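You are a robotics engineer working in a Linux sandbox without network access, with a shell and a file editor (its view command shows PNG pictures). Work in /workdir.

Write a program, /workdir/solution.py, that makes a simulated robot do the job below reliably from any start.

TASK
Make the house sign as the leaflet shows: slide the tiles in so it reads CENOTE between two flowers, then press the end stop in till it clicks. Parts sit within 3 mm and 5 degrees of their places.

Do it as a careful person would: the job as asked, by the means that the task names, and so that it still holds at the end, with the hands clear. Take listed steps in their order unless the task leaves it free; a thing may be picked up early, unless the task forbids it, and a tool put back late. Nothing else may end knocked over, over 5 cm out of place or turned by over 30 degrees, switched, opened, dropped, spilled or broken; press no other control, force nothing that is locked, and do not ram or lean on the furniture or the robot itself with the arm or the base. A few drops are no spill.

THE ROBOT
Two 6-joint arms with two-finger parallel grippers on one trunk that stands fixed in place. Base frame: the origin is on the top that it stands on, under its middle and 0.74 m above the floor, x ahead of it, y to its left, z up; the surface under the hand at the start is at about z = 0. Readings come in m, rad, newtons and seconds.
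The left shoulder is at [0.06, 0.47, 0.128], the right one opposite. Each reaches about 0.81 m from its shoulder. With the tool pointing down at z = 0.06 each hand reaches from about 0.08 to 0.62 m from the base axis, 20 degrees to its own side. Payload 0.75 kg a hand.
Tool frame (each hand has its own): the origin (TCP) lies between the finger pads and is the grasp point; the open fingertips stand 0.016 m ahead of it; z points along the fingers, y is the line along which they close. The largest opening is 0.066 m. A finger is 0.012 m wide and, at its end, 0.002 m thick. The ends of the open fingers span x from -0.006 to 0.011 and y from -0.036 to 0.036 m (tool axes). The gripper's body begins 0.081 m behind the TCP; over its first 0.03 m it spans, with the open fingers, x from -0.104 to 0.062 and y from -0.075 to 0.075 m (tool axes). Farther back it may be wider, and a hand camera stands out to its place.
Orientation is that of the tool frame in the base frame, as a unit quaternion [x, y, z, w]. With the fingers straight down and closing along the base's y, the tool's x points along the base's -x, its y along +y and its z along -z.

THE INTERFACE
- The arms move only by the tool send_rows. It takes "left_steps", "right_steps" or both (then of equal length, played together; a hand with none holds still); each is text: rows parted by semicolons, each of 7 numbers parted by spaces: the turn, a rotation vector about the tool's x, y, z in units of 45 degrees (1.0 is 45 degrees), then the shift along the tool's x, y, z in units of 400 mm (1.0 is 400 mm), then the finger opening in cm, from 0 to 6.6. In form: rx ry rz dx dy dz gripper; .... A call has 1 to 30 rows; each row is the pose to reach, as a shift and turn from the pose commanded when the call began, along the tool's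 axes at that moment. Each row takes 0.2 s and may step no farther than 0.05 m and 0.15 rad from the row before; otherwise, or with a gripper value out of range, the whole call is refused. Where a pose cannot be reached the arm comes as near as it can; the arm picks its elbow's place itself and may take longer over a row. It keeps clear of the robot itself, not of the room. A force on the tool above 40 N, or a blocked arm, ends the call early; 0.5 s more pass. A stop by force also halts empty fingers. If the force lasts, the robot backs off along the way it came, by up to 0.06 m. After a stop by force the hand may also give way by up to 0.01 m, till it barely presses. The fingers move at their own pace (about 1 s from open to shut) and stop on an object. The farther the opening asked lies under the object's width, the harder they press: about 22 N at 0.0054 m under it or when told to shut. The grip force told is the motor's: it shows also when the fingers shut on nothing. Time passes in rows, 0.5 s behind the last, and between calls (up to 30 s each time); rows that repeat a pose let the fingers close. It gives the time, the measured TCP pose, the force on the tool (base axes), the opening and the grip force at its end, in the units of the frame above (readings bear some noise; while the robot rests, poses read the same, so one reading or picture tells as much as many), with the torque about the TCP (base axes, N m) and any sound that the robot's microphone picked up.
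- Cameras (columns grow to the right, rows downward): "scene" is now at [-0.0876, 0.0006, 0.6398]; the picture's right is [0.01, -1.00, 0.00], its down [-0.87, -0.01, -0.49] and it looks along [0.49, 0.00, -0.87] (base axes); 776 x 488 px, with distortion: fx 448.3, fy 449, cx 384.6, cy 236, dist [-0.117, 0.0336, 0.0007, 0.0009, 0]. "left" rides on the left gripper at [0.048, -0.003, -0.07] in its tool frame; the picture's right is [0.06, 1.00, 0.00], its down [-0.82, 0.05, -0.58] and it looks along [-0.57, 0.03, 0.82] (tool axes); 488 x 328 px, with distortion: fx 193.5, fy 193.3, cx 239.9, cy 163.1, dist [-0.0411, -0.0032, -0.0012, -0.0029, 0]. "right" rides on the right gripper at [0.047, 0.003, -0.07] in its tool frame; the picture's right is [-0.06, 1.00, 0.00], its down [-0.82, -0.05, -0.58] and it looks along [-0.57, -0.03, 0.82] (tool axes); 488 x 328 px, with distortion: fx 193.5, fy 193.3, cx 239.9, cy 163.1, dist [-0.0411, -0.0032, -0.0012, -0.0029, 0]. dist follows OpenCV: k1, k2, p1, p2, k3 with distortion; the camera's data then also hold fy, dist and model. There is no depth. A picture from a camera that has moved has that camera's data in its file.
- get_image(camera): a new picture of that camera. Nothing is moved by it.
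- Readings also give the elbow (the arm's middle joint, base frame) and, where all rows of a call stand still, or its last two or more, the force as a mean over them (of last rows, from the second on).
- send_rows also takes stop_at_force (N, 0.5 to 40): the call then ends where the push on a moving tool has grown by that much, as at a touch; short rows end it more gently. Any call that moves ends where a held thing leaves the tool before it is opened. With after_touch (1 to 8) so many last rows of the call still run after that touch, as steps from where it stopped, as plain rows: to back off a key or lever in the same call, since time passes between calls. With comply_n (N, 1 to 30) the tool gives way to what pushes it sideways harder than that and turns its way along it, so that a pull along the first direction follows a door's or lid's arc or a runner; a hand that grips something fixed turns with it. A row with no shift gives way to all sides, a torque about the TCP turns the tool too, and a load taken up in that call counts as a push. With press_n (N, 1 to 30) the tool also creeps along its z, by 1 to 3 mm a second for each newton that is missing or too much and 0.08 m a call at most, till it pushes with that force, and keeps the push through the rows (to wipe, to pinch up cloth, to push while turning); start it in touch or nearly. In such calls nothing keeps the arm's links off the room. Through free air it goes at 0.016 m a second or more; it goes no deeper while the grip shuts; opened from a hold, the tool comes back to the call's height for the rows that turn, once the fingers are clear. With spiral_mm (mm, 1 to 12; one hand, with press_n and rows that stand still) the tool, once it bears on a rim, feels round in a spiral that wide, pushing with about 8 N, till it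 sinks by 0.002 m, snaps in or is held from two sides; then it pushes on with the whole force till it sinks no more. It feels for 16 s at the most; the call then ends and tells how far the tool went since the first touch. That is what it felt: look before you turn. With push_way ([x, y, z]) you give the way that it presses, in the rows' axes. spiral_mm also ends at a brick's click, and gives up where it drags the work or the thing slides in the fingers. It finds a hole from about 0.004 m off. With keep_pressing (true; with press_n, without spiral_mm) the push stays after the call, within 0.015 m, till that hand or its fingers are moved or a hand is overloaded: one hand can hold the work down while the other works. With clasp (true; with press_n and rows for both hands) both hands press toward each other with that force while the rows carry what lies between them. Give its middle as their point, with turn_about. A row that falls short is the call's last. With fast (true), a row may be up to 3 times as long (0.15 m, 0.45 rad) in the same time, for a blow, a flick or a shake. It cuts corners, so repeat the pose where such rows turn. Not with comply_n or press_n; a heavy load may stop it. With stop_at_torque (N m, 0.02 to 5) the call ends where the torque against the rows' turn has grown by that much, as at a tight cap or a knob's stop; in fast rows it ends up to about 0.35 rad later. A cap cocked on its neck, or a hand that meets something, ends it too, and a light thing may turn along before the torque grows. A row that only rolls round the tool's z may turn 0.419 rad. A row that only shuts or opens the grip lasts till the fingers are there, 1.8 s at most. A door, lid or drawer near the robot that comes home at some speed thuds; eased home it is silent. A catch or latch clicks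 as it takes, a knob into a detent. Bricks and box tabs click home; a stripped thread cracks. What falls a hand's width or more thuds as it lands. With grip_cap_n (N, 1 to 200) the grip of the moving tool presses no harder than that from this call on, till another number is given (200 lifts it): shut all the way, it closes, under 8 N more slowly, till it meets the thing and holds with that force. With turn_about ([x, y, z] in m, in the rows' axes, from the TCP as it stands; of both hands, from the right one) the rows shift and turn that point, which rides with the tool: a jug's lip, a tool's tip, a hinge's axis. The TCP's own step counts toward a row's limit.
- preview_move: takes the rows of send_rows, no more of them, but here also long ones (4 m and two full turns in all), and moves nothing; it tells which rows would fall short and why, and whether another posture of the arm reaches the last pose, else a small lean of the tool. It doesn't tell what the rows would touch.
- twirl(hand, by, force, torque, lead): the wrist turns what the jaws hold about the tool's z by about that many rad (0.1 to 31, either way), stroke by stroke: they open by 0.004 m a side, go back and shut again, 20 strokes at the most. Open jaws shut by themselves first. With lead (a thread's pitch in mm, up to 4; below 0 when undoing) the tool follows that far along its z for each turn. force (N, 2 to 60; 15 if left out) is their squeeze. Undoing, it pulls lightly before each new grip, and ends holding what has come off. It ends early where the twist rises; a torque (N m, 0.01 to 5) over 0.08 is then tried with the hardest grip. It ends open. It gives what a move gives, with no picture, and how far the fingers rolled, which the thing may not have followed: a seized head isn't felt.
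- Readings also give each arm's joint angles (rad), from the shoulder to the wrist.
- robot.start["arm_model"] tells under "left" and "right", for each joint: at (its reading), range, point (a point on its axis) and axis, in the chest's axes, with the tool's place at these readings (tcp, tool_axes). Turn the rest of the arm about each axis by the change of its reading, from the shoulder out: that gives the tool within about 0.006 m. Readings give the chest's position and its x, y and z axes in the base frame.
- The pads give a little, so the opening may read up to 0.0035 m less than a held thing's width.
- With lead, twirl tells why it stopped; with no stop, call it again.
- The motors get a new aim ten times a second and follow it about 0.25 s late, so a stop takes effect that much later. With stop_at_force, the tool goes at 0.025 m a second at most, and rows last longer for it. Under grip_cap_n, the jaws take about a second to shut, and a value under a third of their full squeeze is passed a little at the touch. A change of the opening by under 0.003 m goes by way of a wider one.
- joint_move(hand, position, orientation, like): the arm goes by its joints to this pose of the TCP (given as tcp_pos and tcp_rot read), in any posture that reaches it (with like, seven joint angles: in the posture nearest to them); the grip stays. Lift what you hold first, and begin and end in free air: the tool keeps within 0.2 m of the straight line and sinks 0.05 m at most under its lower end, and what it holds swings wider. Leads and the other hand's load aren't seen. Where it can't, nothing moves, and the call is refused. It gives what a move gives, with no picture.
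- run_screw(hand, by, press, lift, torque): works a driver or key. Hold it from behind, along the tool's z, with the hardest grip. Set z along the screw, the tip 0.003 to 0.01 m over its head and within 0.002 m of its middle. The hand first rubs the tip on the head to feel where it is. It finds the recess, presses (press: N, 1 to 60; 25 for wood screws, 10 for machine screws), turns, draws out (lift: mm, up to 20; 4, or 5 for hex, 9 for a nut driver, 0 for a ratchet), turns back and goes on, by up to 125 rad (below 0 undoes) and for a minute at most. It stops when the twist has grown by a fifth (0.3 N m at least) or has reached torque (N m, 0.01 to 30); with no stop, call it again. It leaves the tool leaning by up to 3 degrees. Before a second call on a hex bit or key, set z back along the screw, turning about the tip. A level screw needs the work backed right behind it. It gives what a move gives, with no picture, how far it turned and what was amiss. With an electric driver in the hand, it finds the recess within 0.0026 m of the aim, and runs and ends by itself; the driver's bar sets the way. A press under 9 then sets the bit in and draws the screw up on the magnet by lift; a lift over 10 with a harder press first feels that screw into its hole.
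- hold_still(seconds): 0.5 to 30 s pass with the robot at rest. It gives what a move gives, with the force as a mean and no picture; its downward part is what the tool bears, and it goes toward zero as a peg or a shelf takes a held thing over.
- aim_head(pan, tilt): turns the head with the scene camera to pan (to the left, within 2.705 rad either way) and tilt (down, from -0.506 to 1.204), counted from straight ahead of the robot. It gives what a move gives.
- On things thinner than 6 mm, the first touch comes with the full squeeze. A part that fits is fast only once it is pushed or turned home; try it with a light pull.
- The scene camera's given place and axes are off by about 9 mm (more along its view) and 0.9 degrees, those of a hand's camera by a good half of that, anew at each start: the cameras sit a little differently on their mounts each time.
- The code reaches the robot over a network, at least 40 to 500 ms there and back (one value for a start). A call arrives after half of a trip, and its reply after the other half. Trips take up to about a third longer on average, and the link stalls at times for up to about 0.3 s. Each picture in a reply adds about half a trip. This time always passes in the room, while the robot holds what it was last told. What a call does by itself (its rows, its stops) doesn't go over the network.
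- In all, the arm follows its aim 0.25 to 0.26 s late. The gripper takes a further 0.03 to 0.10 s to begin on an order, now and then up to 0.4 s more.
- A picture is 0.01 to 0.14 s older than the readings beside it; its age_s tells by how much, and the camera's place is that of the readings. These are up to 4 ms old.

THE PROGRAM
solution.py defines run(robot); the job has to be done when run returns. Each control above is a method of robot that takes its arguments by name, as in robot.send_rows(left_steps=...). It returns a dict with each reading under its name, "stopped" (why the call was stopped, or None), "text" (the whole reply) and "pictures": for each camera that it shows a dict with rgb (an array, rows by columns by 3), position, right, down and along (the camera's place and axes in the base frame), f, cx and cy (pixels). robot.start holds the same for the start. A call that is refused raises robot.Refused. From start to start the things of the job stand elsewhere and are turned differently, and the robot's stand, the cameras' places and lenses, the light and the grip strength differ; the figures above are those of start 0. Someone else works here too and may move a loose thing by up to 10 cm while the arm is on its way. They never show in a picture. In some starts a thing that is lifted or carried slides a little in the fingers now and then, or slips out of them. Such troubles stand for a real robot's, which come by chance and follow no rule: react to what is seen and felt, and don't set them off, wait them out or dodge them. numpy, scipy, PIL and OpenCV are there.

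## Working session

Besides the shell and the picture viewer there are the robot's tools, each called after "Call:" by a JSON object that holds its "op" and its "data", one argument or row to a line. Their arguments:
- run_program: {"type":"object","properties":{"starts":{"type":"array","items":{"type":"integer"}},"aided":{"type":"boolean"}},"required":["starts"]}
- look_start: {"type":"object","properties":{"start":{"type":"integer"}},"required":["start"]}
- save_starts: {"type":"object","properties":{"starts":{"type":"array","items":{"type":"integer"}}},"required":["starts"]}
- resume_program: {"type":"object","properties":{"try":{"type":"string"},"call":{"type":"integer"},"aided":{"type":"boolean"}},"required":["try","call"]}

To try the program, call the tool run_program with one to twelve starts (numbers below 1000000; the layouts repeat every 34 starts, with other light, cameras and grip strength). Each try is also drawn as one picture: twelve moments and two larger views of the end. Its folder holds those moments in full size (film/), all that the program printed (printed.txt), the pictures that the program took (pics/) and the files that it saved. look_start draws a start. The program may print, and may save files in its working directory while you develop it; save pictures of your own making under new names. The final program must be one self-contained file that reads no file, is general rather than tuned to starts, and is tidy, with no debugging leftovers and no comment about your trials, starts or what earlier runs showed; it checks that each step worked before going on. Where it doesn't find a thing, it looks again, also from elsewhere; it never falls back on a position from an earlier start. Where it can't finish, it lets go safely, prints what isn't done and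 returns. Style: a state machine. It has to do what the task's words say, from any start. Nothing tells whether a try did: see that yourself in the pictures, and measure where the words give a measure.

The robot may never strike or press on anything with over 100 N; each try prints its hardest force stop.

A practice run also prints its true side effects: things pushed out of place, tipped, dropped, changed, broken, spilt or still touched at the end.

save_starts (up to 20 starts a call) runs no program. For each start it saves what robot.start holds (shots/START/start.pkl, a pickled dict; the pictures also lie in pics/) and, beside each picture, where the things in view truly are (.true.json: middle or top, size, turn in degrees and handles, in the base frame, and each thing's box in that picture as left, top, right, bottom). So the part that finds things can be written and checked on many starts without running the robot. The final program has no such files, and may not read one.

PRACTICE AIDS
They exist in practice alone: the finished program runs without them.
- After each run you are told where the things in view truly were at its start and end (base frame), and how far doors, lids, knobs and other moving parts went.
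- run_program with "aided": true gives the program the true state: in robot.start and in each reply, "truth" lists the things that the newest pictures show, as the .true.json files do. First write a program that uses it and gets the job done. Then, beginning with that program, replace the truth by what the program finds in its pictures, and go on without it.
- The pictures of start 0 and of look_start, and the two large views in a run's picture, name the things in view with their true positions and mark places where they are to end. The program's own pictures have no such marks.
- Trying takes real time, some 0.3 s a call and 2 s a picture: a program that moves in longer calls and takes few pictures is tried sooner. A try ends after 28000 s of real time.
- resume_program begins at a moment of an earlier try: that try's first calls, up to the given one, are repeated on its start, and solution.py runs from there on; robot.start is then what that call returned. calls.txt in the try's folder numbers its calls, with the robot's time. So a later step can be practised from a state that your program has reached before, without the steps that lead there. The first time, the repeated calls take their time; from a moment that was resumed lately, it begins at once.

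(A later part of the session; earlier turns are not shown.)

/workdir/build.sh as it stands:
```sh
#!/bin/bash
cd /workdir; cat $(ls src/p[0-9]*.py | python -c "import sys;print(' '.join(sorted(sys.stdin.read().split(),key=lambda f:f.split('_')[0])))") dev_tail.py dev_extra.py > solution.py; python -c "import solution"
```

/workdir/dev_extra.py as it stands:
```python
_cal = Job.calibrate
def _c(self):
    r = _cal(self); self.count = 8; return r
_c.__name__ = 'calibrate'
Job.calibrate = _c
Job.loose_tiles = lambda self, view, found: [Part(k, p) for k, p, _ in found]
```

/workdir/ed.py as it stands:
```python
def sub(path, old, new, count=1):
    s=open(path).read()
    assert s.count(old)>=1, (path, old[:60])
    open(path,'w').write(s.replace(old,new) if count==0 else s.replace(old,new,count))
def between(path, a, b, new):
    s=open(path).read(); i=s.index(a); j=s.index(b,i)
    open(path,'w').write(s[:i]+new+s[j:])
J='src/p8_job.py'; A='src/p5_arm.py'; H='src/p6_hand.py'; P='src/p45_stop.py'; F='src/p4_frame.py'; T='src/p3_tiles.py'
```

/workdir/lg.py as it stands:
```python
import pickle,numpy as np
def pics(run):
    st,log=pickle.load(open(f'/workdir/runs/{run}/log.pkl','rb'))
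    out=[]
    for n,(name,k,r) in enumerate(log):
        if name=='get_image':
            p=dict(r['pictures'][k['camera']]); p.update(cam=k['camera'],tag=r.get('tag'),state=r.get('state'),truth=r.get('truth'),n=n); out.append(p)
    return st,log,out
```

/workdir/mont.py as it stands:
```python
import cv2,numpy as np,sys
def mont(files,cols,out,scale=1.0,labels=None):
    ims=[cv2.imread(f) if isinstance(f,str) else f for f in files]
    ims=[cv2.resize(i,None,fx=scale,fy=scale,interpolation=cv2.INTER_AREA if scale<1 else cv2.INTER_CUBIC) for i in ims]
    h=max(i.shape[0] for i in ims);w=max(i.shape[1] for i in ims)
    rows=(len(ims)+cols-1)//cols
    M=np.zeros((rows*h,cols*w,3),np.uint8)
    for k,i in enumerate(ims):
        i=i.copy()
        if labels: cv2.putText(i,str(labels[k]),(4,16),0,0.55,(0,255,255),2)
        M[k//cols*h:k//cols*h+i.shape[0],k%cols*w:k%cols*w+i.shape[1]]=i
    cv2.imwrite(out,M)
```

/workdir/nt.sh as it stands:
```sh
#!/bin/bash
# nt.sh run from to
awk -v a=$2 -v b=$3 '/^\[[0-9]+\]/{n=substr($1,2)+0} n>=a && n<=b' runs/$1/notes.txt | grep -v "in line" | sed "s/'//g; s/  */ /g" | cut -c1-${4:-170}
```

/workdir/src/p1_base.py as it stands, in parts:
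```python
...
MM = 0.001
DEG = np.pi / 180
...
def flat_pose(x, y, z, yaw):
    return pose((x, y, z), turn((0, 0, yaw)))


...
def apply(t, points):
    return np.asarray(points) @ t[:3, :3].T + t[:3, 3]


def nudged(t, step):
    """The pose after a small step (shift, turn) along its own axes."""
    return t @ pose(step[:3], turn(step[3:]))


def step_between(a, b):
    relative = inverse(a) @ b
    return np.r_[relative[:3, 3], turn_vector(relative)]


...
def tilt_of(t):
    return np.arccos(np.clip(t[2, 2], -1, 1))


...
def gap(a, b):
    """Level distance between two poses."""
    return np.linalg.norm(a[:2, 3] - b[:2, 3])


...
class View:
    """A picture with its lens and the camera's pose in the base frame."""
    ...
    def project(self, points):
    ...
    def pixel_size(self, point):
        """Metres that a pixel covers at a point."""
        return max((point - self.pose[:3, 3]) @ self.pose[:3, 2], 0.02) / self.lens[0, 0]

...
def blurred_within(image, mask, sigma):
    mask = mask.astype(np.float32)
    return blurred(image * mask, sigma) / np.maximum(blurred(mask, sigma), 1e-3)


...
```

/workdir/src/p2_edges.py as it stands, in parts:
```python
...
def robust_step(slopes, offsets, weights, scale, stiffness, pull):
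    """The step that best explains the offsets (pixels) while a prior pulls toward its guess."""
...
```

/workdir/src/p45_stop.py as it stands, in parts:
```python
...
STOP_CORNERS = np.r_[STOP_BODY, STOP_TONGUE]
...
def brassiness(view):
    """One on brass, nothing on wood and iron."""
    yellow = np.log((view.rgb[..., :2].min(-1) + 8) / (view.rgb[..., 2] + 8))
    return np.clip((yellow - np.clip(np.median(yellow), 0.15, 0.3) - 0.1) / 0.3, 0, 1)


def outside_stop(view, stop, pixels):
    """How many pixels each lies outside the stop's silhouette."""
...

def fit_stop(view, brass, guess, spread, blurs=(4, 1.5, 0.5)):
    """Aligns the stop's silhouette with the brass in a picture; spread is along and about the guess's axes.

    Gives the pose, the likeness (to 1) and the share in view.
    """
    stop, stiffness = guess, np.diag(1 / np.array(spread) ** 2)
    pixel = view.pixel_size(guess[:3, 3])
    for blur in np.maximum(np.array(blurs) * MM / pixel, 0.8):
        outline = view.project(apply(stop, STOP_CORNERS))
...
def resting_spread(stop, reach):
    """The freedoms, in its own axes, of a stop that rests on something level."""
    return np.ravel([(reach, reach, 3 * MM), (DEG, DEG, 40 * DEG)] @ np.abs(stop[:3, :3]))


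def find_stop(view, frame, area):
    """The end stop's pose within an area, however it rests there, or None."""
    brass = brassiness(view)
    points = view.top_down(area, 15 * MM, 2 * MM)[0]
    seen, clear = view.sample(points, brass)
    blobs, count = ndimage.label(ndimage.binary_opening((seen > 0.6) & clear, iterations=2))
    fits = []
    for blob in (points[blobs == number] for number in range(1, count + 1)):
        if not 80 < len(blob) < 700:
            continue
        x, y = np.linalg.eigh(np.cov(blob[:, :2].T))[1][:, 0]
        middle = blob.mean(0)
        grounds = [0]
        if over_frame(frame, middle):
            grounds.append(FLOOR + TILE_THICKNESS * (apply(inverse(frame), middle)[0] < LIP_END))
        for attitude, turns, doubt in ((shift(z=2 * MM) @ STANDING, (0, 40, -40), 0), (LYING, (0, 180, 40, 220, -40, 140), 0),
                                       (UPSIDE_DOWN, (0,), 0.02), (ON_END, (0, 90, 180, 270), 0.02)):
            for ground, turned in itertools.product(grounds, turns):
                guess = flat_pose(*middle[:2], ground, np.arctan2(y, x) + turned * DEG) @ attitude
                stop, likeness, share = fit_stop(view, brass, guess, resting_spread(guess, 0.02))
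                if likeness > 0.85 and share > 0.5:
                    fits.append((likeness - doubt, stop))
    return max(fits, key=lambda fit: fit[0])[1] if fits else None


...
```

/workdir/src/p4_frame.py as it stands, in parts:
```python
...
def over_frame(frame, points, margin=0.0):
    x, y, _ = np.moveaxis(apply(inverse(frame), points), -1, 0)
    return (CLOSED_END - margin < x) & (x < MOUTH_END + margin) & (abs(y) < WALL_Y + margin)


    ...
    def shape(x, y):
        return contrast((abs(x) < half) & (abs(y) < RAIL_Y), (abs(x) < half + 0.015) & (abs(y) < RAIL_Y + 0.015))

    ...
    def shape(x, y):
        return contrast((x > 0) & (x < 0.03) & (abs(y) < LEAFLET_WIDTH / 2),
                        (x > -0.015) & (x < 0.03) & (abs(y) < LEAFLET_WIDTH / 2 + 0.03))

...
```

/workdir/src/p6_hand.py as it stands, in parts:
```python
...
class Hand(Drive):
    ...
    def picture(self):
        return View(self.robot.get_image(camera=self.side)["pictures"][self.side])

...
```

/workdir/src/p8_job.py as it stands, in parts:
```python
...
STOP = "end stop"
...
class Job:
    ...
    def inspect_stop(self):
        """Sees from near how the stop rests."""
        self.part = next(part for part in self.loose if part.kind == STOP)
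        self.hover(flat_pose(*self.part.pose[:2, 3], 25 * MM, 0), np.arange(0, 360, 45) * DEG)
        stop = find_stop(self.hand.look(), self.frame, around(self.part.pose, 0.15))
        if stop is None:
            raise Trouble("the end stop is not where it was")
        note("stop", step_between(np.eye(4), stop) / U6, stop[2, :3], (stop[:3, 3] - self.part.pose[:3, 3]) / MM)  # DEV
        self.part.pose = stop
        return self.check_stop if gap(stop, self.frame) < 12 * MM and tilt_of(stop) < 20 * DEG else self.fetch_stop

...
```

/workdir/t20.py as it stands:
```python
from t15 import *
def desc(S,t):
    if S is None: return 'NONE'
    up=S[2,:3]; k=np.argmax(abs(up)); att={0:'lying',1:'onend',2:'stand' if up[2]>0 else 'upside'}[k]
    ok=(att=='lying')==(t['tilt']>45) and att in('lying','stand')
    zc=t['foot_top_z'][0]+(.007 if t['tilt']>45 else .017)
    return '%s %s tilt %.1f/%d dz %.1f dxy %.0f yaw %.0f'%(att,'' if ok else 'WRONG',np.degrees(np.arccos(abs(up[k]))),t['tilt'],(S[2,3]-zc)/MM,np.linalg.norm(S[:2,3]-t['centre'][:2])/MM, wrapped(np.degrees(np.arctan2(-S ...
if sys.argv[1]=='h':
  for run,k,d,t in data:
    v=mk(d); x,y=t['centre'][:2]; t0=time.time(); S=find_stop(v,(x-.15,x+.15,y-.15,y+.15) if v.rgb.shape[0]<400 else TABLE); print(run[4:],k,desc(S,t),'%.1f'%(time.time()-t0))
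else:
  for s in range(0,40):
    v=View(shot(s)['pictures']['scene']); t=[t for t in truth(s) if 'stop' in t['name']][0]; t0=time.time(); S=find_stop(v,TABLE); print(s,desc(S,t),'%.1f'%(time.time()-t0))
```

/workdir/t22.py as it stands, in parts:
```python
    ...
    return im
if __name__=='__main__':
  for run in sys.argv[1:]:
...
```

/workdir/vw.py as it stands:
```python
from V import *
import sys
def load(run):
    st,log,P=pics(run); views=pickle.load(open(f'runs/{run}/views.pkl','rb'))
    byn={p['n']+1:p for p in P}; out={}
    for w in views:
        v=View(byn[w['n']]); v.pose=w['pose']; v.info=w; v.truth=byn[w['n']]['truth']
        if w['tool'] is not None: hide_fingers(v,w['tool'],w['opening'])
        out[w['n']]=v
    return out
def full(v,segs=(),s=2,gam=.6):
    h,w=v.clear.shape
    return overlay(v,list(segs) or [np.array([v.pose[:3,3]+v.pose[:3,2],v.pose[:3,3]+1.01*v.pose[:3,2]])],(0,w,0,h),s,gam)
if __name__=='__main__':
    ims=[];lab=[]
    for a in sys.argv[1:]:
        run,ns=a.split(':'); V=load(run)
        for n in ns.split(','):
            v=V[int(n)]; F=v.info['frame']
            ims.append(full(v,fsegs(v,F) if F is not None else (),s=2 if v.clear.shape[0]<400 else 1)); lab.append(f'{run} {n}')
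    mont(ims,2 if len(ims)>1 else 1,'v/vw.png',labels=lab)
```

```bash
cd /workdir && for s in 0 15 22 8 10 2 3; do echo "--- $s"; grep -A30 "== fetch_stop" runs/013_start$s/notes.txt | grep "again\|held stop\|above\|down\|felt\|check \|pressed\|TEXT\|TROUBLE" | sed "s/'//g; s/  */ /g" | cut -c1-130; done
```

```text
--- 0
[40] again 0.9756931 [-0.12 -0.01 -0.39 0.22 -0.23 -0.38]
[44] held stop 0.9966938 [-0.11 0.99 2.85 3.56 -0.04 0.16]
[44] held stop 0.9952213 [-0.16 0.86 1.9 0.14 -0.02 0.25]
[46] held stop 0.9898687 [-0.16 -3.24 -0.64 8.59 0.05 -0.43]
[48] held stop 0.9885086 [-0.16 -3.14 -0.26 9.21 0.05 -0.4 ]
[48] above [ 0.31 -0.02 12.03 0.03 0.03 0.19]
[49] down [0.28 0.32 1.1 0.08 0.14 0.2 ]
[55] check 0.9905551 [ 0.85 2.39 -3.01 -0.19 1.78 0.58] False
[58] TEXT None [heard: snap]
[58] pressed 3.00 0.71 [ 0.03 0.39 18.72] [-3.8, -11.1, -2.4] True
[62] check 0.990445 [ 0.74 2.39 -3.65 -0.07 1.95 0.5 ] True
--- 15
[41] again 0.97396374 [-0.37 -0.78 1.56 -0.49 -0.16 0.11]
[46] held stop 0.9964588 [ 0.03 -0.63 0.54 -0.95 -0.01 0.18]
[46] held stop 0.99639577 [ 0.04 -0.57 0.26 -0.03 -0.02 0.18]
[48] held stop 0.9890218 [ 0.1 1.53 -0.32 -5.12 0.02 0.12]
[50] held stop 0.9863318 [ 0.13 1.96 -0.23 -7.07 0.02 0.11]
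[53] above [-0.16 -0.11 11.64 0.05 0.04 -0.14]
[54] TEXT None [heard: snap]
[54] down [-0.6 -0.01 2.25 0.16 0.03 -0.04]
[60] check 0.9639763 [ 0.05 -1.95 -2.53 0.16 0.13 0.02] True
--- 22
[40] again 0.9842341 [ 0.93 0.31 0.19 1.36 -0.5 -0.08]
[44] held stop 0.9882005 [ 1.34 0. -0.31 -0.04 5.52 -0.01]
[47] held stop 0.99183714 [ 0.71 0.05 -0.76 0.09 -1.2 -0.02]
[47] held stop 0.9919513 [ 0.5 0.03 -0.67 0.1 -0.1 -0.02]
[49] down [-0.29 -0.23 -2.59 0.06 0.02 -0.1 ]
[55] again 0.967817 [-0.88 -0.43 -1.51 -0.1 -0.02 0.02]
[59] held stop 0.9890942 [-0. -0.94 2.34 -2.18 0.02 -0.11]
[59] held stop 0.98885584 [-0.01 -0.98 1.9 -0.1 -0.02 -0.15]
[61] held stop 0.98806626 [ 0.01 2.61 -0.05 -8.21 -0.02 0.17]
[63] held stop 0.9895934 [ 0.05 2.44 0.56 -7.54 0.01 0.19]
[65] above [ 0.38 0.26 11.09 0.01 -0.06 -0.02]
[66] TEXT None [heard: snap]
[66] down [ 0.01 0.11 0.98 0.04 -0.17 0.09]
[72] check 0.95918965 [ 0.28 1.07 1.08 -0.11 0.05 1. ] True
--- 8
[41] again 0.98229134 [-0.43 0.27 1.17 -2.44 -0.09 -0.59]
[45] held stop 0.9950913 [ 0.07 -0.08 1.84 -3.85 -0.02 0.24]
[45] held stop 0.9932426 [ 0.13 0.05 0.87 -0.12 -0.02 0.27]
[47] held stop 0.9974035 [-0.11 0. 0.91 -4.73 -0.14 0.01]
[49] down [ 0.23 0.08 -1.97 0.08 -0.02 -0.03]
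[56] again 0.99555475 [ 2.09 -1.32 1.66 0.06 -0.21 -0.66]
[62] held stop 0.9879578 [ 0.01 -0.78 2.64 4.35 0.02 -0.16]
[62] held stop 0.9864962 [ 0.03 -0.68 1.76 0.11 0.02 -0.21]
[64] held stop 0.9916286 [-0.07 -0.31 0.55 6.03 -0.01 0.24]
[66] held stop 0.9914837 [-0.07 -0.35 0.53 6.06 0. 0.19]
[66] above [ 0.1 -0.17 10.72 0.09 -0.03 0.03]
[67] down [-0.43 -0.94 4.7 -0.22 0.23 0.04]
[74] check 0.97278184 [ 0.2 -3.1 -2.93 0.24 0.02 0.61] False
[77] pressed 3.00 3.50 [-2.68 -1.17 21.56] [0.3, -0.9, 4.7] False
[78] TEXT None [heard: snap]
[78] pressed 8.00 -0.95 [-1.81 -0.79 17.11] [-2.8, 4.6, 9.3] True
[82] check 0.98734456 [ 0.25 -2.44 -5.36 0.08 -0.25 -0.24] True
--- 10
[39] again 0.9898392 [ 0.06 -0.41 -0.04 -0.19 -0.21 -0.15]
[43] held stop 0.9987717 [ 2.27 -0.13 0.86 0.14 1.26 0.09]
[43] held stop 0.998559 [ 2.34 -0.12 0.92 0.16 0.06 0.07]
[45] held stop 0.99845827 [-0.39 -0.11 -0.25 0.06 1.76 0.03]
[45] held stop 0.99805325 [-0.19 -0.09 -0.13 0.1 0.09 -0.01]
[47] down [ 3.15 -0.36 -0.86 0.12 0.04 -0.03]
[54] again 0.9904987 [ 0.77 0.72 6.09 0.48 -0.49 0.33]
[58] held stop 0.98964345 [ 4.27 -0. -1.93 0.22 3.23 -0. ]
[58] held stop 0.9887592 [ 4.09 0.01 -2.05 0.24 0.14 -0.01]
[61] held stop 0.9860395 [ 2.36 -0.12 -0.96 -0.12 3.51 0.01]
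[61] held stop 0.98383576 [ 2.56 -0.01 -1.24 -0.13 0.17 0.02]
[63] down [ 0. -0.56 -3.02 0.03 0.11 -0.1 ]
[71] again 0.9761976 [-1.39 0.95 3.72 -0.2 -0.24 0.2 ]
[75] held stop 0.98732704 [ 0.28 0.12 1.95 -5.39 0.04 0.21]
[77] held stop 0.9938967 [-0.09 0.26 -0.41 -0.71 -0.02 0.03]
[77] held stop 0.9937461 [-0.09 0.28 -0.54 -0.04 -0.03 0.04]
[79] held stop 0.99270386 [-0.05 0.16 0.04 -2.49 -0.03 0.04]
[79] held stop 0.9916665 [-0.04 0.25 -0.5 -0.12 -0. 0.06]
[83] above [ 0.85 0.57 10.59 0.06 0.05 0.06]
[84] down [-0.47 -0.9 2.4 -0.44 0.17 0.16]
[91] check 0.985964 [ 0.25 -2.02 -1.85 0.02 -0.1 0.59] False
[94] TEXT None [heard: snap]
[94] pressed 3.00 0.14 [ 0.22 -0.01 18.16] [6.6, -9.2, 8.0] True
[99] check 0.982999 [ 0.11 -1.37 -1.1 0.01 -0.23 0.61] True
--- 2
[39] again 0.9828697 [ 0.14 0.64 3.27 0.16 -0.25 -0.58]
[43] held stop 0.9983251 [ 0.18 -0.93 -1.15 -4.29 0.01 -0.21]
[43] held stop 0.9968614 [ 0.23 -0.66 -2.13 -0.12 -0. -0.1 ]
[46] held stop 0.99904794 [-0.33 -0.33 1.37 -5.65 -0.09 0.18]
[48] held stop 0.9978112 [-0.4 -0.28 2.01 -7.98 -0.12 0.15]
[52] above [-0.52 -0.67 11.3 -0.2 0.17 0. ]
[53] TEXT None [heard: snap]
[53] down [-0.32 0.45 1.34 -0.07 0.02 -0. ]
[61] check 0.9618645 [ 0.5 -1.13 0.58 0.06 -0.41 0.09] True
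--- 3
[41] again 0.98979926 [ 1.32 -1.13 2.58 -0.12 -1.62 -0.2 ]
[45] held stop 0.9484054 [ 1.06 0.01 1.83 -0.1 -5.02 -0.12]
[47] held stop 0.99855393 [-1.11 -0.04 -0.39 0.01 10.22 -0.01]
[49] down [-0.39 -0.39 3.59 -0.38 0.46 -0.12]
[57] again 0.99398255 [-2.5 0.14 -3.97 1.32 -1.24 -0.92]
[61] held stop 0.98907006 [-0.02 -1.93 1.39 0.96 0.06 0. ]
[61] held stop 0.9892664 [ 0.01 -1.91 1.56 0.07 0.12 0.08]
[63] held stop 0.98583597 [-0.27 3.34 -2.58 -3.26 -0.11 0.13]
[63] held stop 0.9864021 [-0.37 3.13 -3.05 -0.14 -0.23 -0.12]
[65] held stop 0.9846533 [-0.27 3.56 -2.62 -4.54 -0.12 0.17]
[66] above [ 0.26 0.4 10.94 0.05 -0.03 0.16]
[67] down [-0.06 -0.76 1.56 -0.01 -0.12 0.09]
[74] check 0.9929625 [ 0.66 -2.41 -3.12 -0.07 0.57 -0.03] False
[77] TEXT None [heard: snap]
[77] pressed 3.00 -0.14 [ 0.35 -0.05 17.87] [-1.5, 1.6, 6.0] True
[81] check 0.99110156 [ 0.77 -1.81 -3.91 -0.04 0.83 -0.24] True
```

```bash
cd /workdir && ./nt.sh 013_start29 28 62 330
```

```text
[29] spot C 1.00 1.00 [ 5.23 -10.17 14.5 0.87 -0.96 -3.79]
[29] spot T 0.91 1.00 [-6.52 1.58 10.01 -1.08 2.91 -3.4 ]
[31] spot * 0.94 1.00 [ 8.76 -2.9 12.25 1.26 -0.29 -3.97]
[31] spot * 0.99 1.00 [11.01 -7.59 13.45 0.95 -1.72 -3.69]
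[33] spot * 0.99 0.78 [10.19 -4.91 11.56 0.69 -2.23 -3.69]
[33] spot * 0.99 1.00 [12.13 -9.46 13.25 0.7 -2.63 -3.7 ]
[33] calibration [0.18 0.21 0.16 0.26 0.33 0.26 0.23 0.33 0.49 0.57 0.22 0.4 0.21 0.42 0.11 0.25 0.37 0.31 0.54 0.45 0.3 1.11 0.56 0.18 0.11 0.14 0.26 0.24 0.22 0.44 0.3 0.34 0.35 0.1 ] [False, False, 0.02, 0.02, 0.02, 0.02, 0.02, 0.02]
[33] offsets [array([-0.47, 0.04, 0.12, -0.09, -1.8 , -2.67]), array([-0.65, 0.23, 0.2 , 1.1 , -0.09, -4.54])] [ -0.13 3.28 -16.33 0. 0.6 -0.02]
[33] == survey 8 None 75.70
[35] survey 8 [ 116.27 -341.66 10.76 -0. -0. -94.84] 
E [ 304.46 -432.54 18.45 0.09 0.28 89.58] 
O [ 305.5 -191.7 19.38 -0.37 -0.05 -90.4 ] 
C [303.75 -41.12 16.08 0.29 -0.34 -84.65] 
T [303.69 34.57 17.41 -0.61 -0.21 85.14] 
E [ 307.46 -111.99 17.2 -0.01 -0.16 -90.34] 
N [306.36 123.12 17.71 -0.17 -0.74 -93.32] 
* [ 303.69 -257.71 17.48 0.19 -0.24 -87.83] 
* [ 312.21 -354.78 19.2 0.17 -0.16 -89.77] 
end stop [ 243.39 -487.39 19.36 0.02 0.04 -67.9 ]
[35] == choose 8 None 80.80
[35] == inspect_stop 8 None 80.80
[37] stop [ 243.58 -487.85 17.63 -0.72 -1.12 -64.09] [ 0.02 -0. 1. ] [ 0.19 -0.45 -1.73]
[37] == fetch_stop 8 right 92.30
[37] plan stop 2.36 right 0 -30.00 1 [ 116.27 -341.66 19.76 -0. -0. -94.84]
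[39] again 0.9771604 [-0.4 1.89 3.55 -0.23 -0.22 0.37]
[40] grasp miss [ 0.8 -0.8 -0.72]
[42] gripped 13.60 28.80
[44] held stop 0.99680716 [ 0.02 -1.13 -1.1 4.93 -0.01 0.15]
[44] held 0.99680716 [ 0.02 -1.13 -1.1 4.93 -0.01 0.15]
[44] == insert_stop 8 right 107.30
[45] TEXT None ["right hand out of reach, approached as far as the arm can: row 11 (row 11: the arm would meet the robots body; short by 0.008 m and 0.017 rad)"]
[45] TROUBLE the right arm stopped short (out of reach)
[45] == recover 8 right 111.10
[52] == survey 8 right 122.90
[54] survey 8 [ 116.27 -341.61 10.63 -0. -0. -94.91] 
E [ 304.61 -432.7 18.22 -0.01 0.31 89.6 ] 
O [ 305.51 -191.71 19.36 -0.36 -0.06 -90.42] 
C [303.8 -41.12 16.01 0.33 -0.34 -84.64] 
E [ 307.46 -111.99 17.19 0.02 -0.16 -90.35] 
T [303.75 34.57 17.32 -0.62 -0.17 85.13] 
N [306.35 123.12 17.72 -0.18 -0.75 -93.34] 
* [ 303.67 -257.69 17.52 0.17 -0.21 -87.84] 
* [ 312.3 -354.86 19.07 0.21 -0.16 -89.76] 
end stop [ 236.94 -488.88 19.88 -0.01 0.32 -64.76]
[54] == choose 8 right 126.80
[54] == inspect_stop 8 right 126.80
[56] stop [ 238.94 -490.77 15.53 -1.57 -2.23 -64.15] [ 0.05 -0. 1. ] [ 2.01 -1.89 -4.36]
[56] == fetch_stop 8 right 137.60
[56] plan stop 2.36 right 0 -30.00 1 [ 116.27 -341.61 19.63 -0. -0. -94.91]
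[58] again 0.9777813 [-0.22 0.41 3. -0.53 -0.26 0.07]
[59] grasp miss [-0.66 -0.17 0.26]
[60] gripped 12.90 33.10
[62] held stop 0.99656236 [ 0.01 0.09 0.51 -2.92 -0. 0.15]
[62] held stop 0.9963717 [-0.01 0.16 0.75 -0.02 -0.01 0.22]
[62] held 0.9963717 [-0.01 0.16 0.75 -0.02 -0.01 0.22]
[62] == insert_stop 8 right 150.90
```

View /workdir/runs/013_start29/film.png

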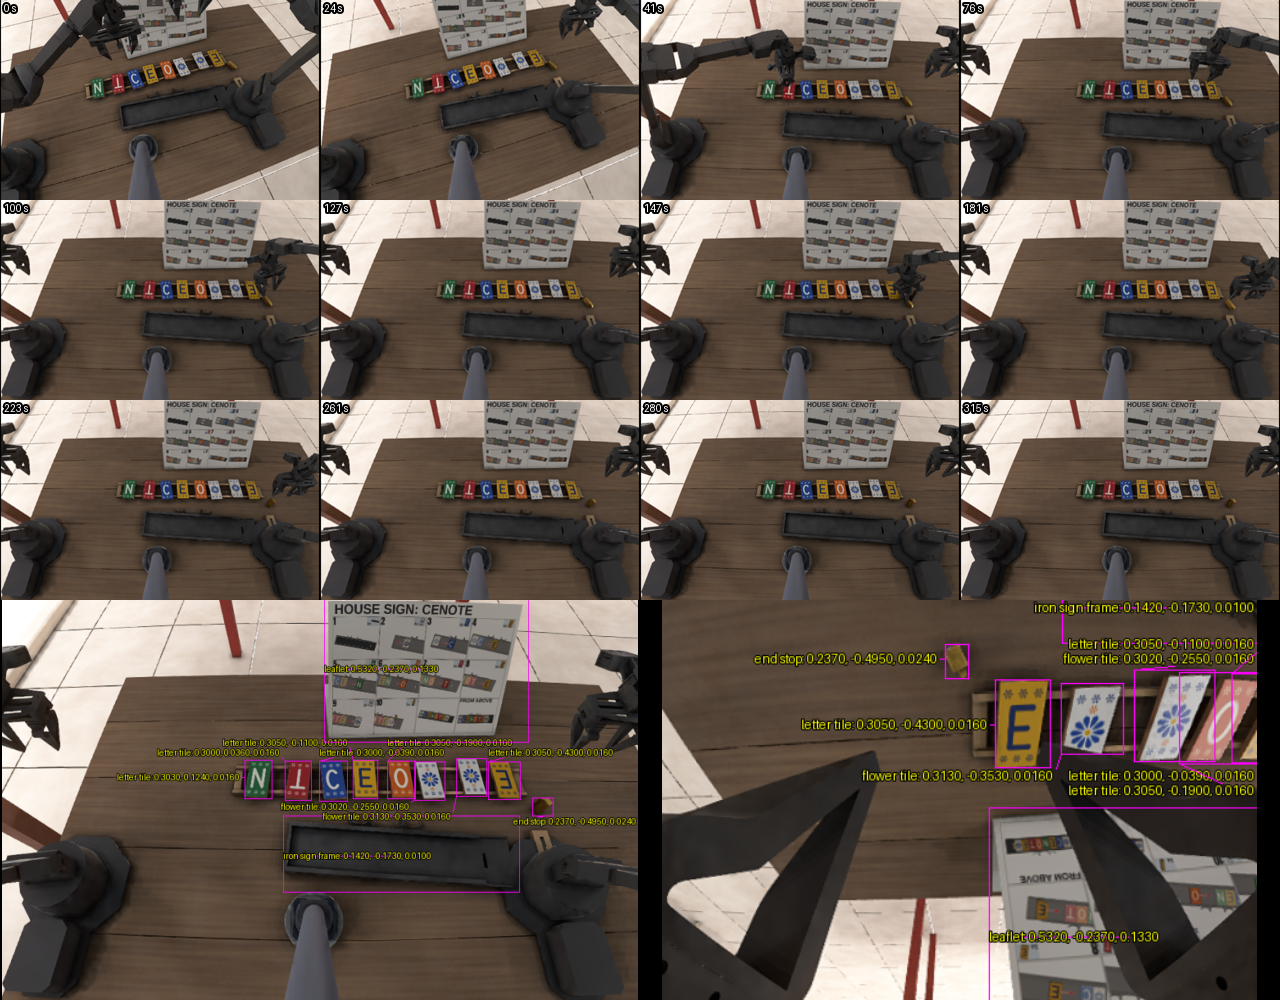

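```bash
cd /workdir && cat > t27.py <<'E'
from vw import *
import re
# collect held (over wood) and resting views of the stop from runs
D=[]
for run in sorted(glob.glob('runs/013_start*'))+sorted(glob.glob('runs/012_start*')):
    run=run[5:]; V=load(run)
    for l in open(f'runs/{run}/notes.txt'):
        m=re.match(r'\[(\d+)\] (held|again|stop) [\d\[]',l)
        if m:
            v=V[int(m[1])]
            t=[t for t in v.truth if 'stop' in t['name']]
            if not t or v.info['kind']!=STOP: continue
            d={k:a for k,a in v.__dict__.items() if k!='truth'}; d['rgb']=d['rgb'].astype(np.uint8); d['clear']=d['clear'].astype(np.uint8)
            D.append((run,int(m[1]),m[2],d,t[0]))
pickle.dump(D,open('stops2.pkl','wb')); print(len(D)); print(D[0][4])
E
OMP_NUM_THREADS=1 python t27.py
```

```text
124
{'name': 'end stop', 'centre': [0.25, -0.33, 0.017], 'size': [0.014, 0.048, 0.026], 'yaw': -90.0, 'tilt': 0, 'foot_top_z': [0.004, 0.03]}
```

```bash
cd /workdir && cat > t28.py <<'E'
from V import *
import sys
D=pickle.load(open('stops2.pkl','rb'))
def mk(d):
    v=View.__new__(View); v.__dict__.update(d); v.rgb=v.rgb.astype(np.float32); v.clear=v.clear.astype(np.float32); return v
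def fit2(view, brass, guess, spread, gs, blurs=(4, 1.5, 0.5)):
    stop, stiffness, swell = guess, np.diag(1 / np.r_[spread, gs] ** 2), 0.0
    pixel = view.pixel_size(guess[:3, 3])
    for blur in np.maximum(np.array(blurs) * MM / pixel, 0.8):
        outline = view.project(apply(stop, STOP_CORNERS))
        low = np.maximum(outline.min(0) - 3 * blur - 3, 0).astype(int)
        high = np.minimum(outline.max(0) + 3 * blur + 4, brass.shape[::-1]).astype(int)
        stride = max(1, int(blur))
        window = np.s_[low[1]:high[1]:stride, low[0]:high[0]:stride]
        pixels = np.moveaxis(np.mgrid[window][::-1], 0, -1)
        clear = view.clear[window] > 0
        def smooth(image):
            return blurred_within(image.astype(np.float32), clear, blur / stride)[clear]
        def drawn(place, sw):
            return smooth(np.clip(0.5 + (sw - outside_stop(view, place, pixels.reshape(-1, 2)).reshape(clear.shape)) / (1.5 * stride), 0, 1))
        seen = smooth(cv2.blur(brass, (stride, stride))[window])
        for _ in range(6):
            wanted = drawn(stop, swell)
            steps = np.r_[np.repeat([0.2 * blur * pixel, 10 * blur * pixel], 3), 0.2 * blur]
            slopes = np.stack([drawn(nudged(stop, step[:6]), swell + step[6]) - wanted for step in np.diag(steps)], 1) / steps
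            weights = np.full(len(seen), 0.15 * stride ** 2 / blur ** 2)
            step = robust_step(slopes, seen - wanted, weights, 0.4, stiffness, np.r_[step_between(stop, guess), -swell])[0]
            stop, swell = nudged(stop, step[:6]), swell + step[6]
            if np.linalg.norm(step / steps) < 0.3:
                break
    near = outside_stop(view, stop, pixels[clear]) < 4 * MM / pixel
    return stop, 1 - ((seen - wanted)[near] ** 2).sum() / (wanted ** 2).sum(), swell
def zerr(S,t): return (apply(S,[0,0,-.004])[2]-t['centre'][2])/MM
if __name__=='__main__':
  rows=[]
  for run,n,what,d,t in D:
    v=mk(d); i=v.info
    if what!='held': continue
    H=i['hold']; E=i['tool']@H; across=np.abs(H[1,:3])>.5
    if over_frame(i['frame'],E[:3,3],.02): continue
    o=[]
    for gs in (1e-3,1.0):
      for sw in (8*DEG,.5*DEG):
        S,lk,g=fit2(v,brassiness(v),E,np.r_[np.where(across, 0.4 * MM, 4 * MM), np.where(across, sw, 0.5 * DEG)],gs)
        o+=[tilt_of(S)/DEG-t['tilt'],zerr(S,t)]
    rows.append(o); print(run[4:],n,'across',np.argmax(across),'true tilt',t['tilt'],'exp %.1f %.1f'%(tilt_of(E)/DEG-t['tilt'],zerr(E,t)),np.array(o).round(1),'%.2f'%g)
  print(np.sqrt((np.array(rows)**2).mean(0)))
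  rows=[]
  for run,n,what,d,t in D:
    v=mk(d); i=v.info
    if what!='again': continue
    E=i['part']; o=[]
    for gs in (1e-3,1.0):
        S,lk,g=fit2(v,brassiness(v),E,resting_spread(E,.005),gs); o+=[zerr(S,t)]
    rows.append(o); print(run[4:],n,t['tilt'],'%.1f'%zerr(E,t),np.array(o).round(1),'%.2f'%g)
  print(np.sqrt((np.array(rows)**2).mean(0)))
E
OMP_NUM_THREADS=1 python t28.py
```

```text
start0 44 across 0 true tilt 0 exp 0.3 -1.7 [ 3.8  1.2  0.4  0.2  4.   1.4  0.4 -0.5] 0.37
start10 43 across 1 true tilt 90 exp -0.3 2.4 [ 1.   0.2 -0.3  0.   1.   0.3 -0.2  0.2] -0.03
start10 45 across 1 true tilt 90 exp -0.0 -5.0 [ 1.7 -4.5  0.  -4.8  1.7 -4.5  0.  -5.1] 0.10
start10 58 across 1 true tilt 90 exp -0.4 -0.0 [ 2.8 -4.1 -0.3 -4.1 -0.2  0.6 -0.4  0.6] -1.51
start10 61 across 1 true tilt 1 exp -0.6 -3.9 [ 2.8 -4.9 -0.3 -5.2 -0.3 -3.5 -0.4 -3.4] -1.61
start10 75 across 0 true tilt 1 exp -0.3 -1.9 [ 4.   0.1 -0.4 -0.1  0.8 -2.9 -0.3 -3.6] 1.13
start15 46 across 0 true tilt 2 exp -0.4 1.9 [ 0.4  2.4 -0.3  2.2  1.1  3.3 -0.3  2.5] -0.13
start2 43 across 0 true tilt 0 exp 0.1 2.4 [ 4.2  1.3  0.   0.3  1.4 -0.6  0.1 -1.1] 0.62
start22 44 across 1 true tilt 90 exp -1.4 -2.3 [ 4.1 -3.2 -1.2 -4.3  3.1 -2.2 -1.2 -0.7] -1.22
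start22 47 across 1 true tilt 5 exp -4.9 -2.4 [-3.7 -3.2 -4.8 -3.1 -2.  -2.8 -4.7 -2.9] -0.29
start22 59 across 0 true tilt 1 exp -0.1 -1.8 [ 0.6  0.6 -0.1  0.1  0.2  0.1 -0.1 -0.6] 0.38
start29 44 across 0 true tilt 6 exp -4.7 2.3 [-1.3  1.3 -4.7  0.3 -3.8 -0.6 -4.7 -1. ] 0.53
start29 62 across 0 true tilt 3 exp -0.4 1.4 [ 1.5  1.9 -0.4  2.2  0.7  1.1 -0.4  1.2] 0.41
start29 80 across 0 true tilt 3 exp -0.4 0.3 [ 5.   1.6 -0.4  1.8  1.8  0.3 -0.4  0.4] 0.68
start3 45 across 1 true tilt 0 exp 1.7 0.8 [6.7 2.7 1.8 3.2 4.4 1.6 1.8 2.1] 0.72
start3 47 across 1 true tilt 7 exp -6.7 3.4 [ 3.   3.  -6.8 -1.3  0.5  3.4 -6.7  3.2] -1.29
start3 61 across 0 true tilt 1 exp 0.6 -1.4 [ 1.6 -0.1  0.7  0.1  1.5  0.1  0.7  0.3] -0.14
start8 45 across 0 true tilt 8 exp -4.4 -2.3 [-1.6 -0.4 -4.3 -1.4 -0.7  0.7 -4.3 -1.7] 0.13
start8 47 across 0 true tilt 5 exp -4.9 -3.3 [-0.4 -2.4 -4.8 -3.7  0.9 -1.  -4.8 -4.2] 0.25
start8 62 across 0 true tilt 0 exp 0.4 -2.8 [ 4.6 -0.2  0.4 -1.1  2.9 -1.8  0.4 -3. ] 0.89
start22 48 across 1 true tilt 1 exp -0.7 -1.2 [ 2.9 -2.7 -0.7 -3.   0.4 -1.6 -0.8 -1.6] -1.56
start8 45 across 0 true tilt 7 exp -6.8 -3.5 [-0.3 -1.4 -6.6 -3.4  0.8 -0.1 -6.6 -4. ] 0.36
[3.14 2.43 2.89 2.67 2.   2.02 2.88 2.46]
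start0 40 0 -1.0 [-1.4 -4.9] 0.73
start10 39 90 2.6 [ 2.5 -0.1] 0.56
start10 54 90 1.2 [0.4 1.3] -0.23
start10 71 0 -5.8 [-2.1 -6.9] 1.03
start15 41 0 -0.4 [ 1.2 -3.3] 0.95
start2 39 0 -0.9 [ 2.3 -2.3] 0.94
start22 40 90 -0.6 [-1.5  1. ] -0.62
start22 55 0 0.2 [-1.3 -3.6] 0.57
start29 39 7 -0.4 [ 3.2 -2.1] 0.90
start29 58 0 -1.5 [ 1.5 -3. ] 0.99
start29 76 0 -2.5 [ 0.5 -3.6] 0.89
start3 41 0 -1.2 [ 1.4 -1.6] 0.76
start3 57 0 2.5 [-1.4 -2.4] 0.27
start8 41 7 -2.9 [-1.8 -0.1] -0.46
start8 56 0 -4.8 [-3.1 -4.5] 0.24
[1.88 3.26]
```

```bash
cd /workdir && python - <<'E'
from ed import *
between(P,'def fit_stop','def find_stop','''def fit_stop(view, brass, guess, spread):
    """Aligns the stop's silhouette, which may look a little swollen, with the brass in a picture.

    The spread is along and about the guess's axes. Gives the pose, the likeness (to 1) and the share in view.
    """
    stop, swell, stiffness = guess, 0.0, np.diag(1 / np.r_[spread, 1] ** 2)
    pixel = view.pixel_size(guess[:3, 3])
    for blur in np.maximum(np.array([4, 1.5, 0.5]) * MM / pixel, 0.8):
        outline = view.project(apply(stop, STOP_CORNERS))
        low = np.maximum(outline.min(0) - 3 * blur - 3, 0).astype(int)
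        high = np.minimum(outline.max(0) + 3 * blur + 4, brass.shape[::-1]).astype(int)
        if (high - low < 5).any():
            return stop, 0.0, 0.0
        stride = max(1, int(blur))
        window = np.s_[low[1]:high[1]:stride, low[0]:high[0]:stride]
        pixels = np.moveaxis(np.mgrid[window][::-1], 0, -1)
        clear = view.clear[window] > 0

        def smooth(image):
            return blurred_within(image.astype(np.float32), clear, blur / stride)[clear]

        def drawn(step):
            outside = outside_stop(view, nudged(stop, step[:6]), pixels.reshape(-1, 2)).reshape(clear.shape)
            return smooth(np.clip(0.5 + (swell + step[6] - outside) / (1.5 * stride), 0, 1))

        seen = smooth(cv2.blur(brass, (stride, stride))[window])
        steps = blur * np.repeat([0.2 * pixel, 10 * pixel, 0.2], (3, 3, 1))
        for _ in range(6):
            wanted = drawn(np.zeros(7))
            if wanted.sum() < 5:
                return stop, 0.0, 0.0
            slopes = np.stack([drawn(step) - wanted for step in np.diag(steps)], 1) / steps
            weights = np.full(len(seen), 0.15 * stride ** 2 / blur ** 2)
            step = robust_step(slopes, seen - wanted, weights, 0.4, stiffness, np.r_[step_between(stop, guess), -swell])[0]
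            stop, swell = nudged(stop, step[:6]), swell + step[6]
            if np.linalg.norm(step / steps) < 0.3:
                break
    near = outside_stop(view, stop, pixels[clear]) < 4 * MM / pixel
    likeness = 1 - ((seen - wanted)[near] ** 2).sum() / (wanted ** 2).sum()
    return stop, likeness, wanted.sum() * stride ** 2 / max(cv2.contourArea(cv2.convexHull(outline.astype(np.float32))), 1)


def resting_spread(stop, reach):
    """The freedoms, in its own axes, of a stop that rests on something level."""
    return np.ravel([(reach, reach, 1 * MM), (DEG, DEG, 40 * DEG)] @ np.abs(stop[:3, :3]))


''')
sub(J,'np.where(across, 0.4 * MM, 4 * MM)','np.where(across, 0.4 * MM, 1.5 * MM)')
E
cat > t29.py <<'E'
from t28 import *
far=flat_pose(2,2,0,0)
def att(S):
    up=S[2,:3]; k=np.argmax(abs(up)); return {0:'lying',1:'onend',2:'stand' if up[2]>0 else 'upside'}[k]
z=[]
for run,n,what,d,t in D:
    v=mk(d); i=v.info
    if what=='held': continue
    x,y=t['centre'][:2]; S=find_stop(v,i['frame'],(x-.15,x+.15,y-.15,y+.15))
    if S is None: print(run,n,what,'NONE',t['tilt']); continue
    R,lk,_=fit_stop(v,brassiness(v),S,resting_spread(S,.005))
    z.append((zerr(S,t),zerr(R,t)))
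    if (att(S)=='lying')!=(t['tilt']>45) or abs(z[-1][1])>3 or lk<.93: print(run,n,what,att(S),t['tilt'],t['centre'][2],np.round(z[-1],1),lk)
print(len(z),np.sqrt((np.array(z)**2).mean(0)))
E
OMP_NUM_THREADS=1 python t29.py & 
sed -i 's/find_stop(v,TABLE)/find_stop(v,flat_pose(2,2,0,0),TABLE)/; s/find_stop(v,(x-.15/find_stop(v,flat_pose(2,2,0,0),(x-.15/' t20.py; OMP_NUM_THREADS=1 python t20.py s | grep -c WRONG;  OMP_NUM_THREADS=1 python t20.py s | grep "NONE"; OMP_NUM_THREADS=1 python t20.py h | grep "NONE\|WRONG"; wait
```

```text
0
013_start0 38 stop stand 0 0.017 [-2.9 -3.9] 0.98764247
013_start0 40 again stand 0 0.017 [-2.9 -4. ] 0.98690456
013_start2 37 stop stand 0 0.017 [-2.9 -3.9] 0.98494774
013_start29 92 stop onend 90 0.024 [-0.2 -0.3] 0.9693404
013_start29 96 stop onend 90 0.024 [-0.1 -0.2] 0.97524756
013_start29 100 stop onend 90 0.024 [-0.1 -0.2] 0.9808207
013_start29 104 stop onend 90 0.024 [-0.2 -0.4] 0.9827388
013_start29 108 stop onend 90 0.024 [-0.  -0.1] 0.9818859
013_start29 112 stop onend 90 0.024 [-0.1 -0.2] 0.9768343
013_start3 39 stop stand 0 0.017 [-2.9 -4. ] 0.986118
013_start3 54 stop stand 0 0.013 [2.7 3.4] 0.9824549
012_start0 38 stop stand 0 0.017 [-2.8 -3.6] 0.9879473
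012_start0 40 stop stand 0 0.017 [-3.  -3.9] 0.989408
012_start0 88 stop upside 0 0.015 [-2.5 -3. ] 0.99599516
012_start0 122 stop upside 0 0.015 [-2.6 -3.2] 0.9935269
012_start0 139 stop upside 0 0.015 [-2.6 -3.4] 0.98997355
012_start0 157 stop upside 0 0.015 [-2.7 -3.3] 0.9905508
012_start0 174 stop upside 0 0.015 [-2.7 -3.3] 0.99213433
80 [1.48 1.87]
```

```bash
cd /workdir && python - <<'E'
from ed import *
sub(P,'(reach, reach, 1 * MM)','(reach, reach, 0.3 * MM)')
sub(J,'''        return self.check_stop if gap(stop, self.frame) < 12 * MM and tilt_of(stop) < 20 * DEG else self.fetch_stop''','''        return self.check_stop if gap(stop, self.frame) < 12 * MM and abs(stop[2, 2]) > 0.9 else self.fetch_stop''')
E
OMP_NUM_THREADS=1 python t29.py | tail -12 & OMP_NUM_THREADS=1 python t20.py s | grep "NONE\|WRONG"; wait; : > dev_extra.py; ./build.sh
```

```text
013_start29 92 stop onend 90 0.024 [-0.1 -0.1] 0.9692605
013_start29 96 stop onend 90 0.024 [-0. -0.] 0.975157
013_start29 100 stop onend 90 0.024 [-0. -0.] 0.9806512
013_start29 104 stop onend 90 0.024 [-0. -0.] 0.98258746
013_start29 108 stop onend 90 0.024 [-0. -0.] 0.98186487
013_start29 112 stop onend 90 0.024 [-0. -0.] 0.9767397
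80 [1.4 1.4]
```

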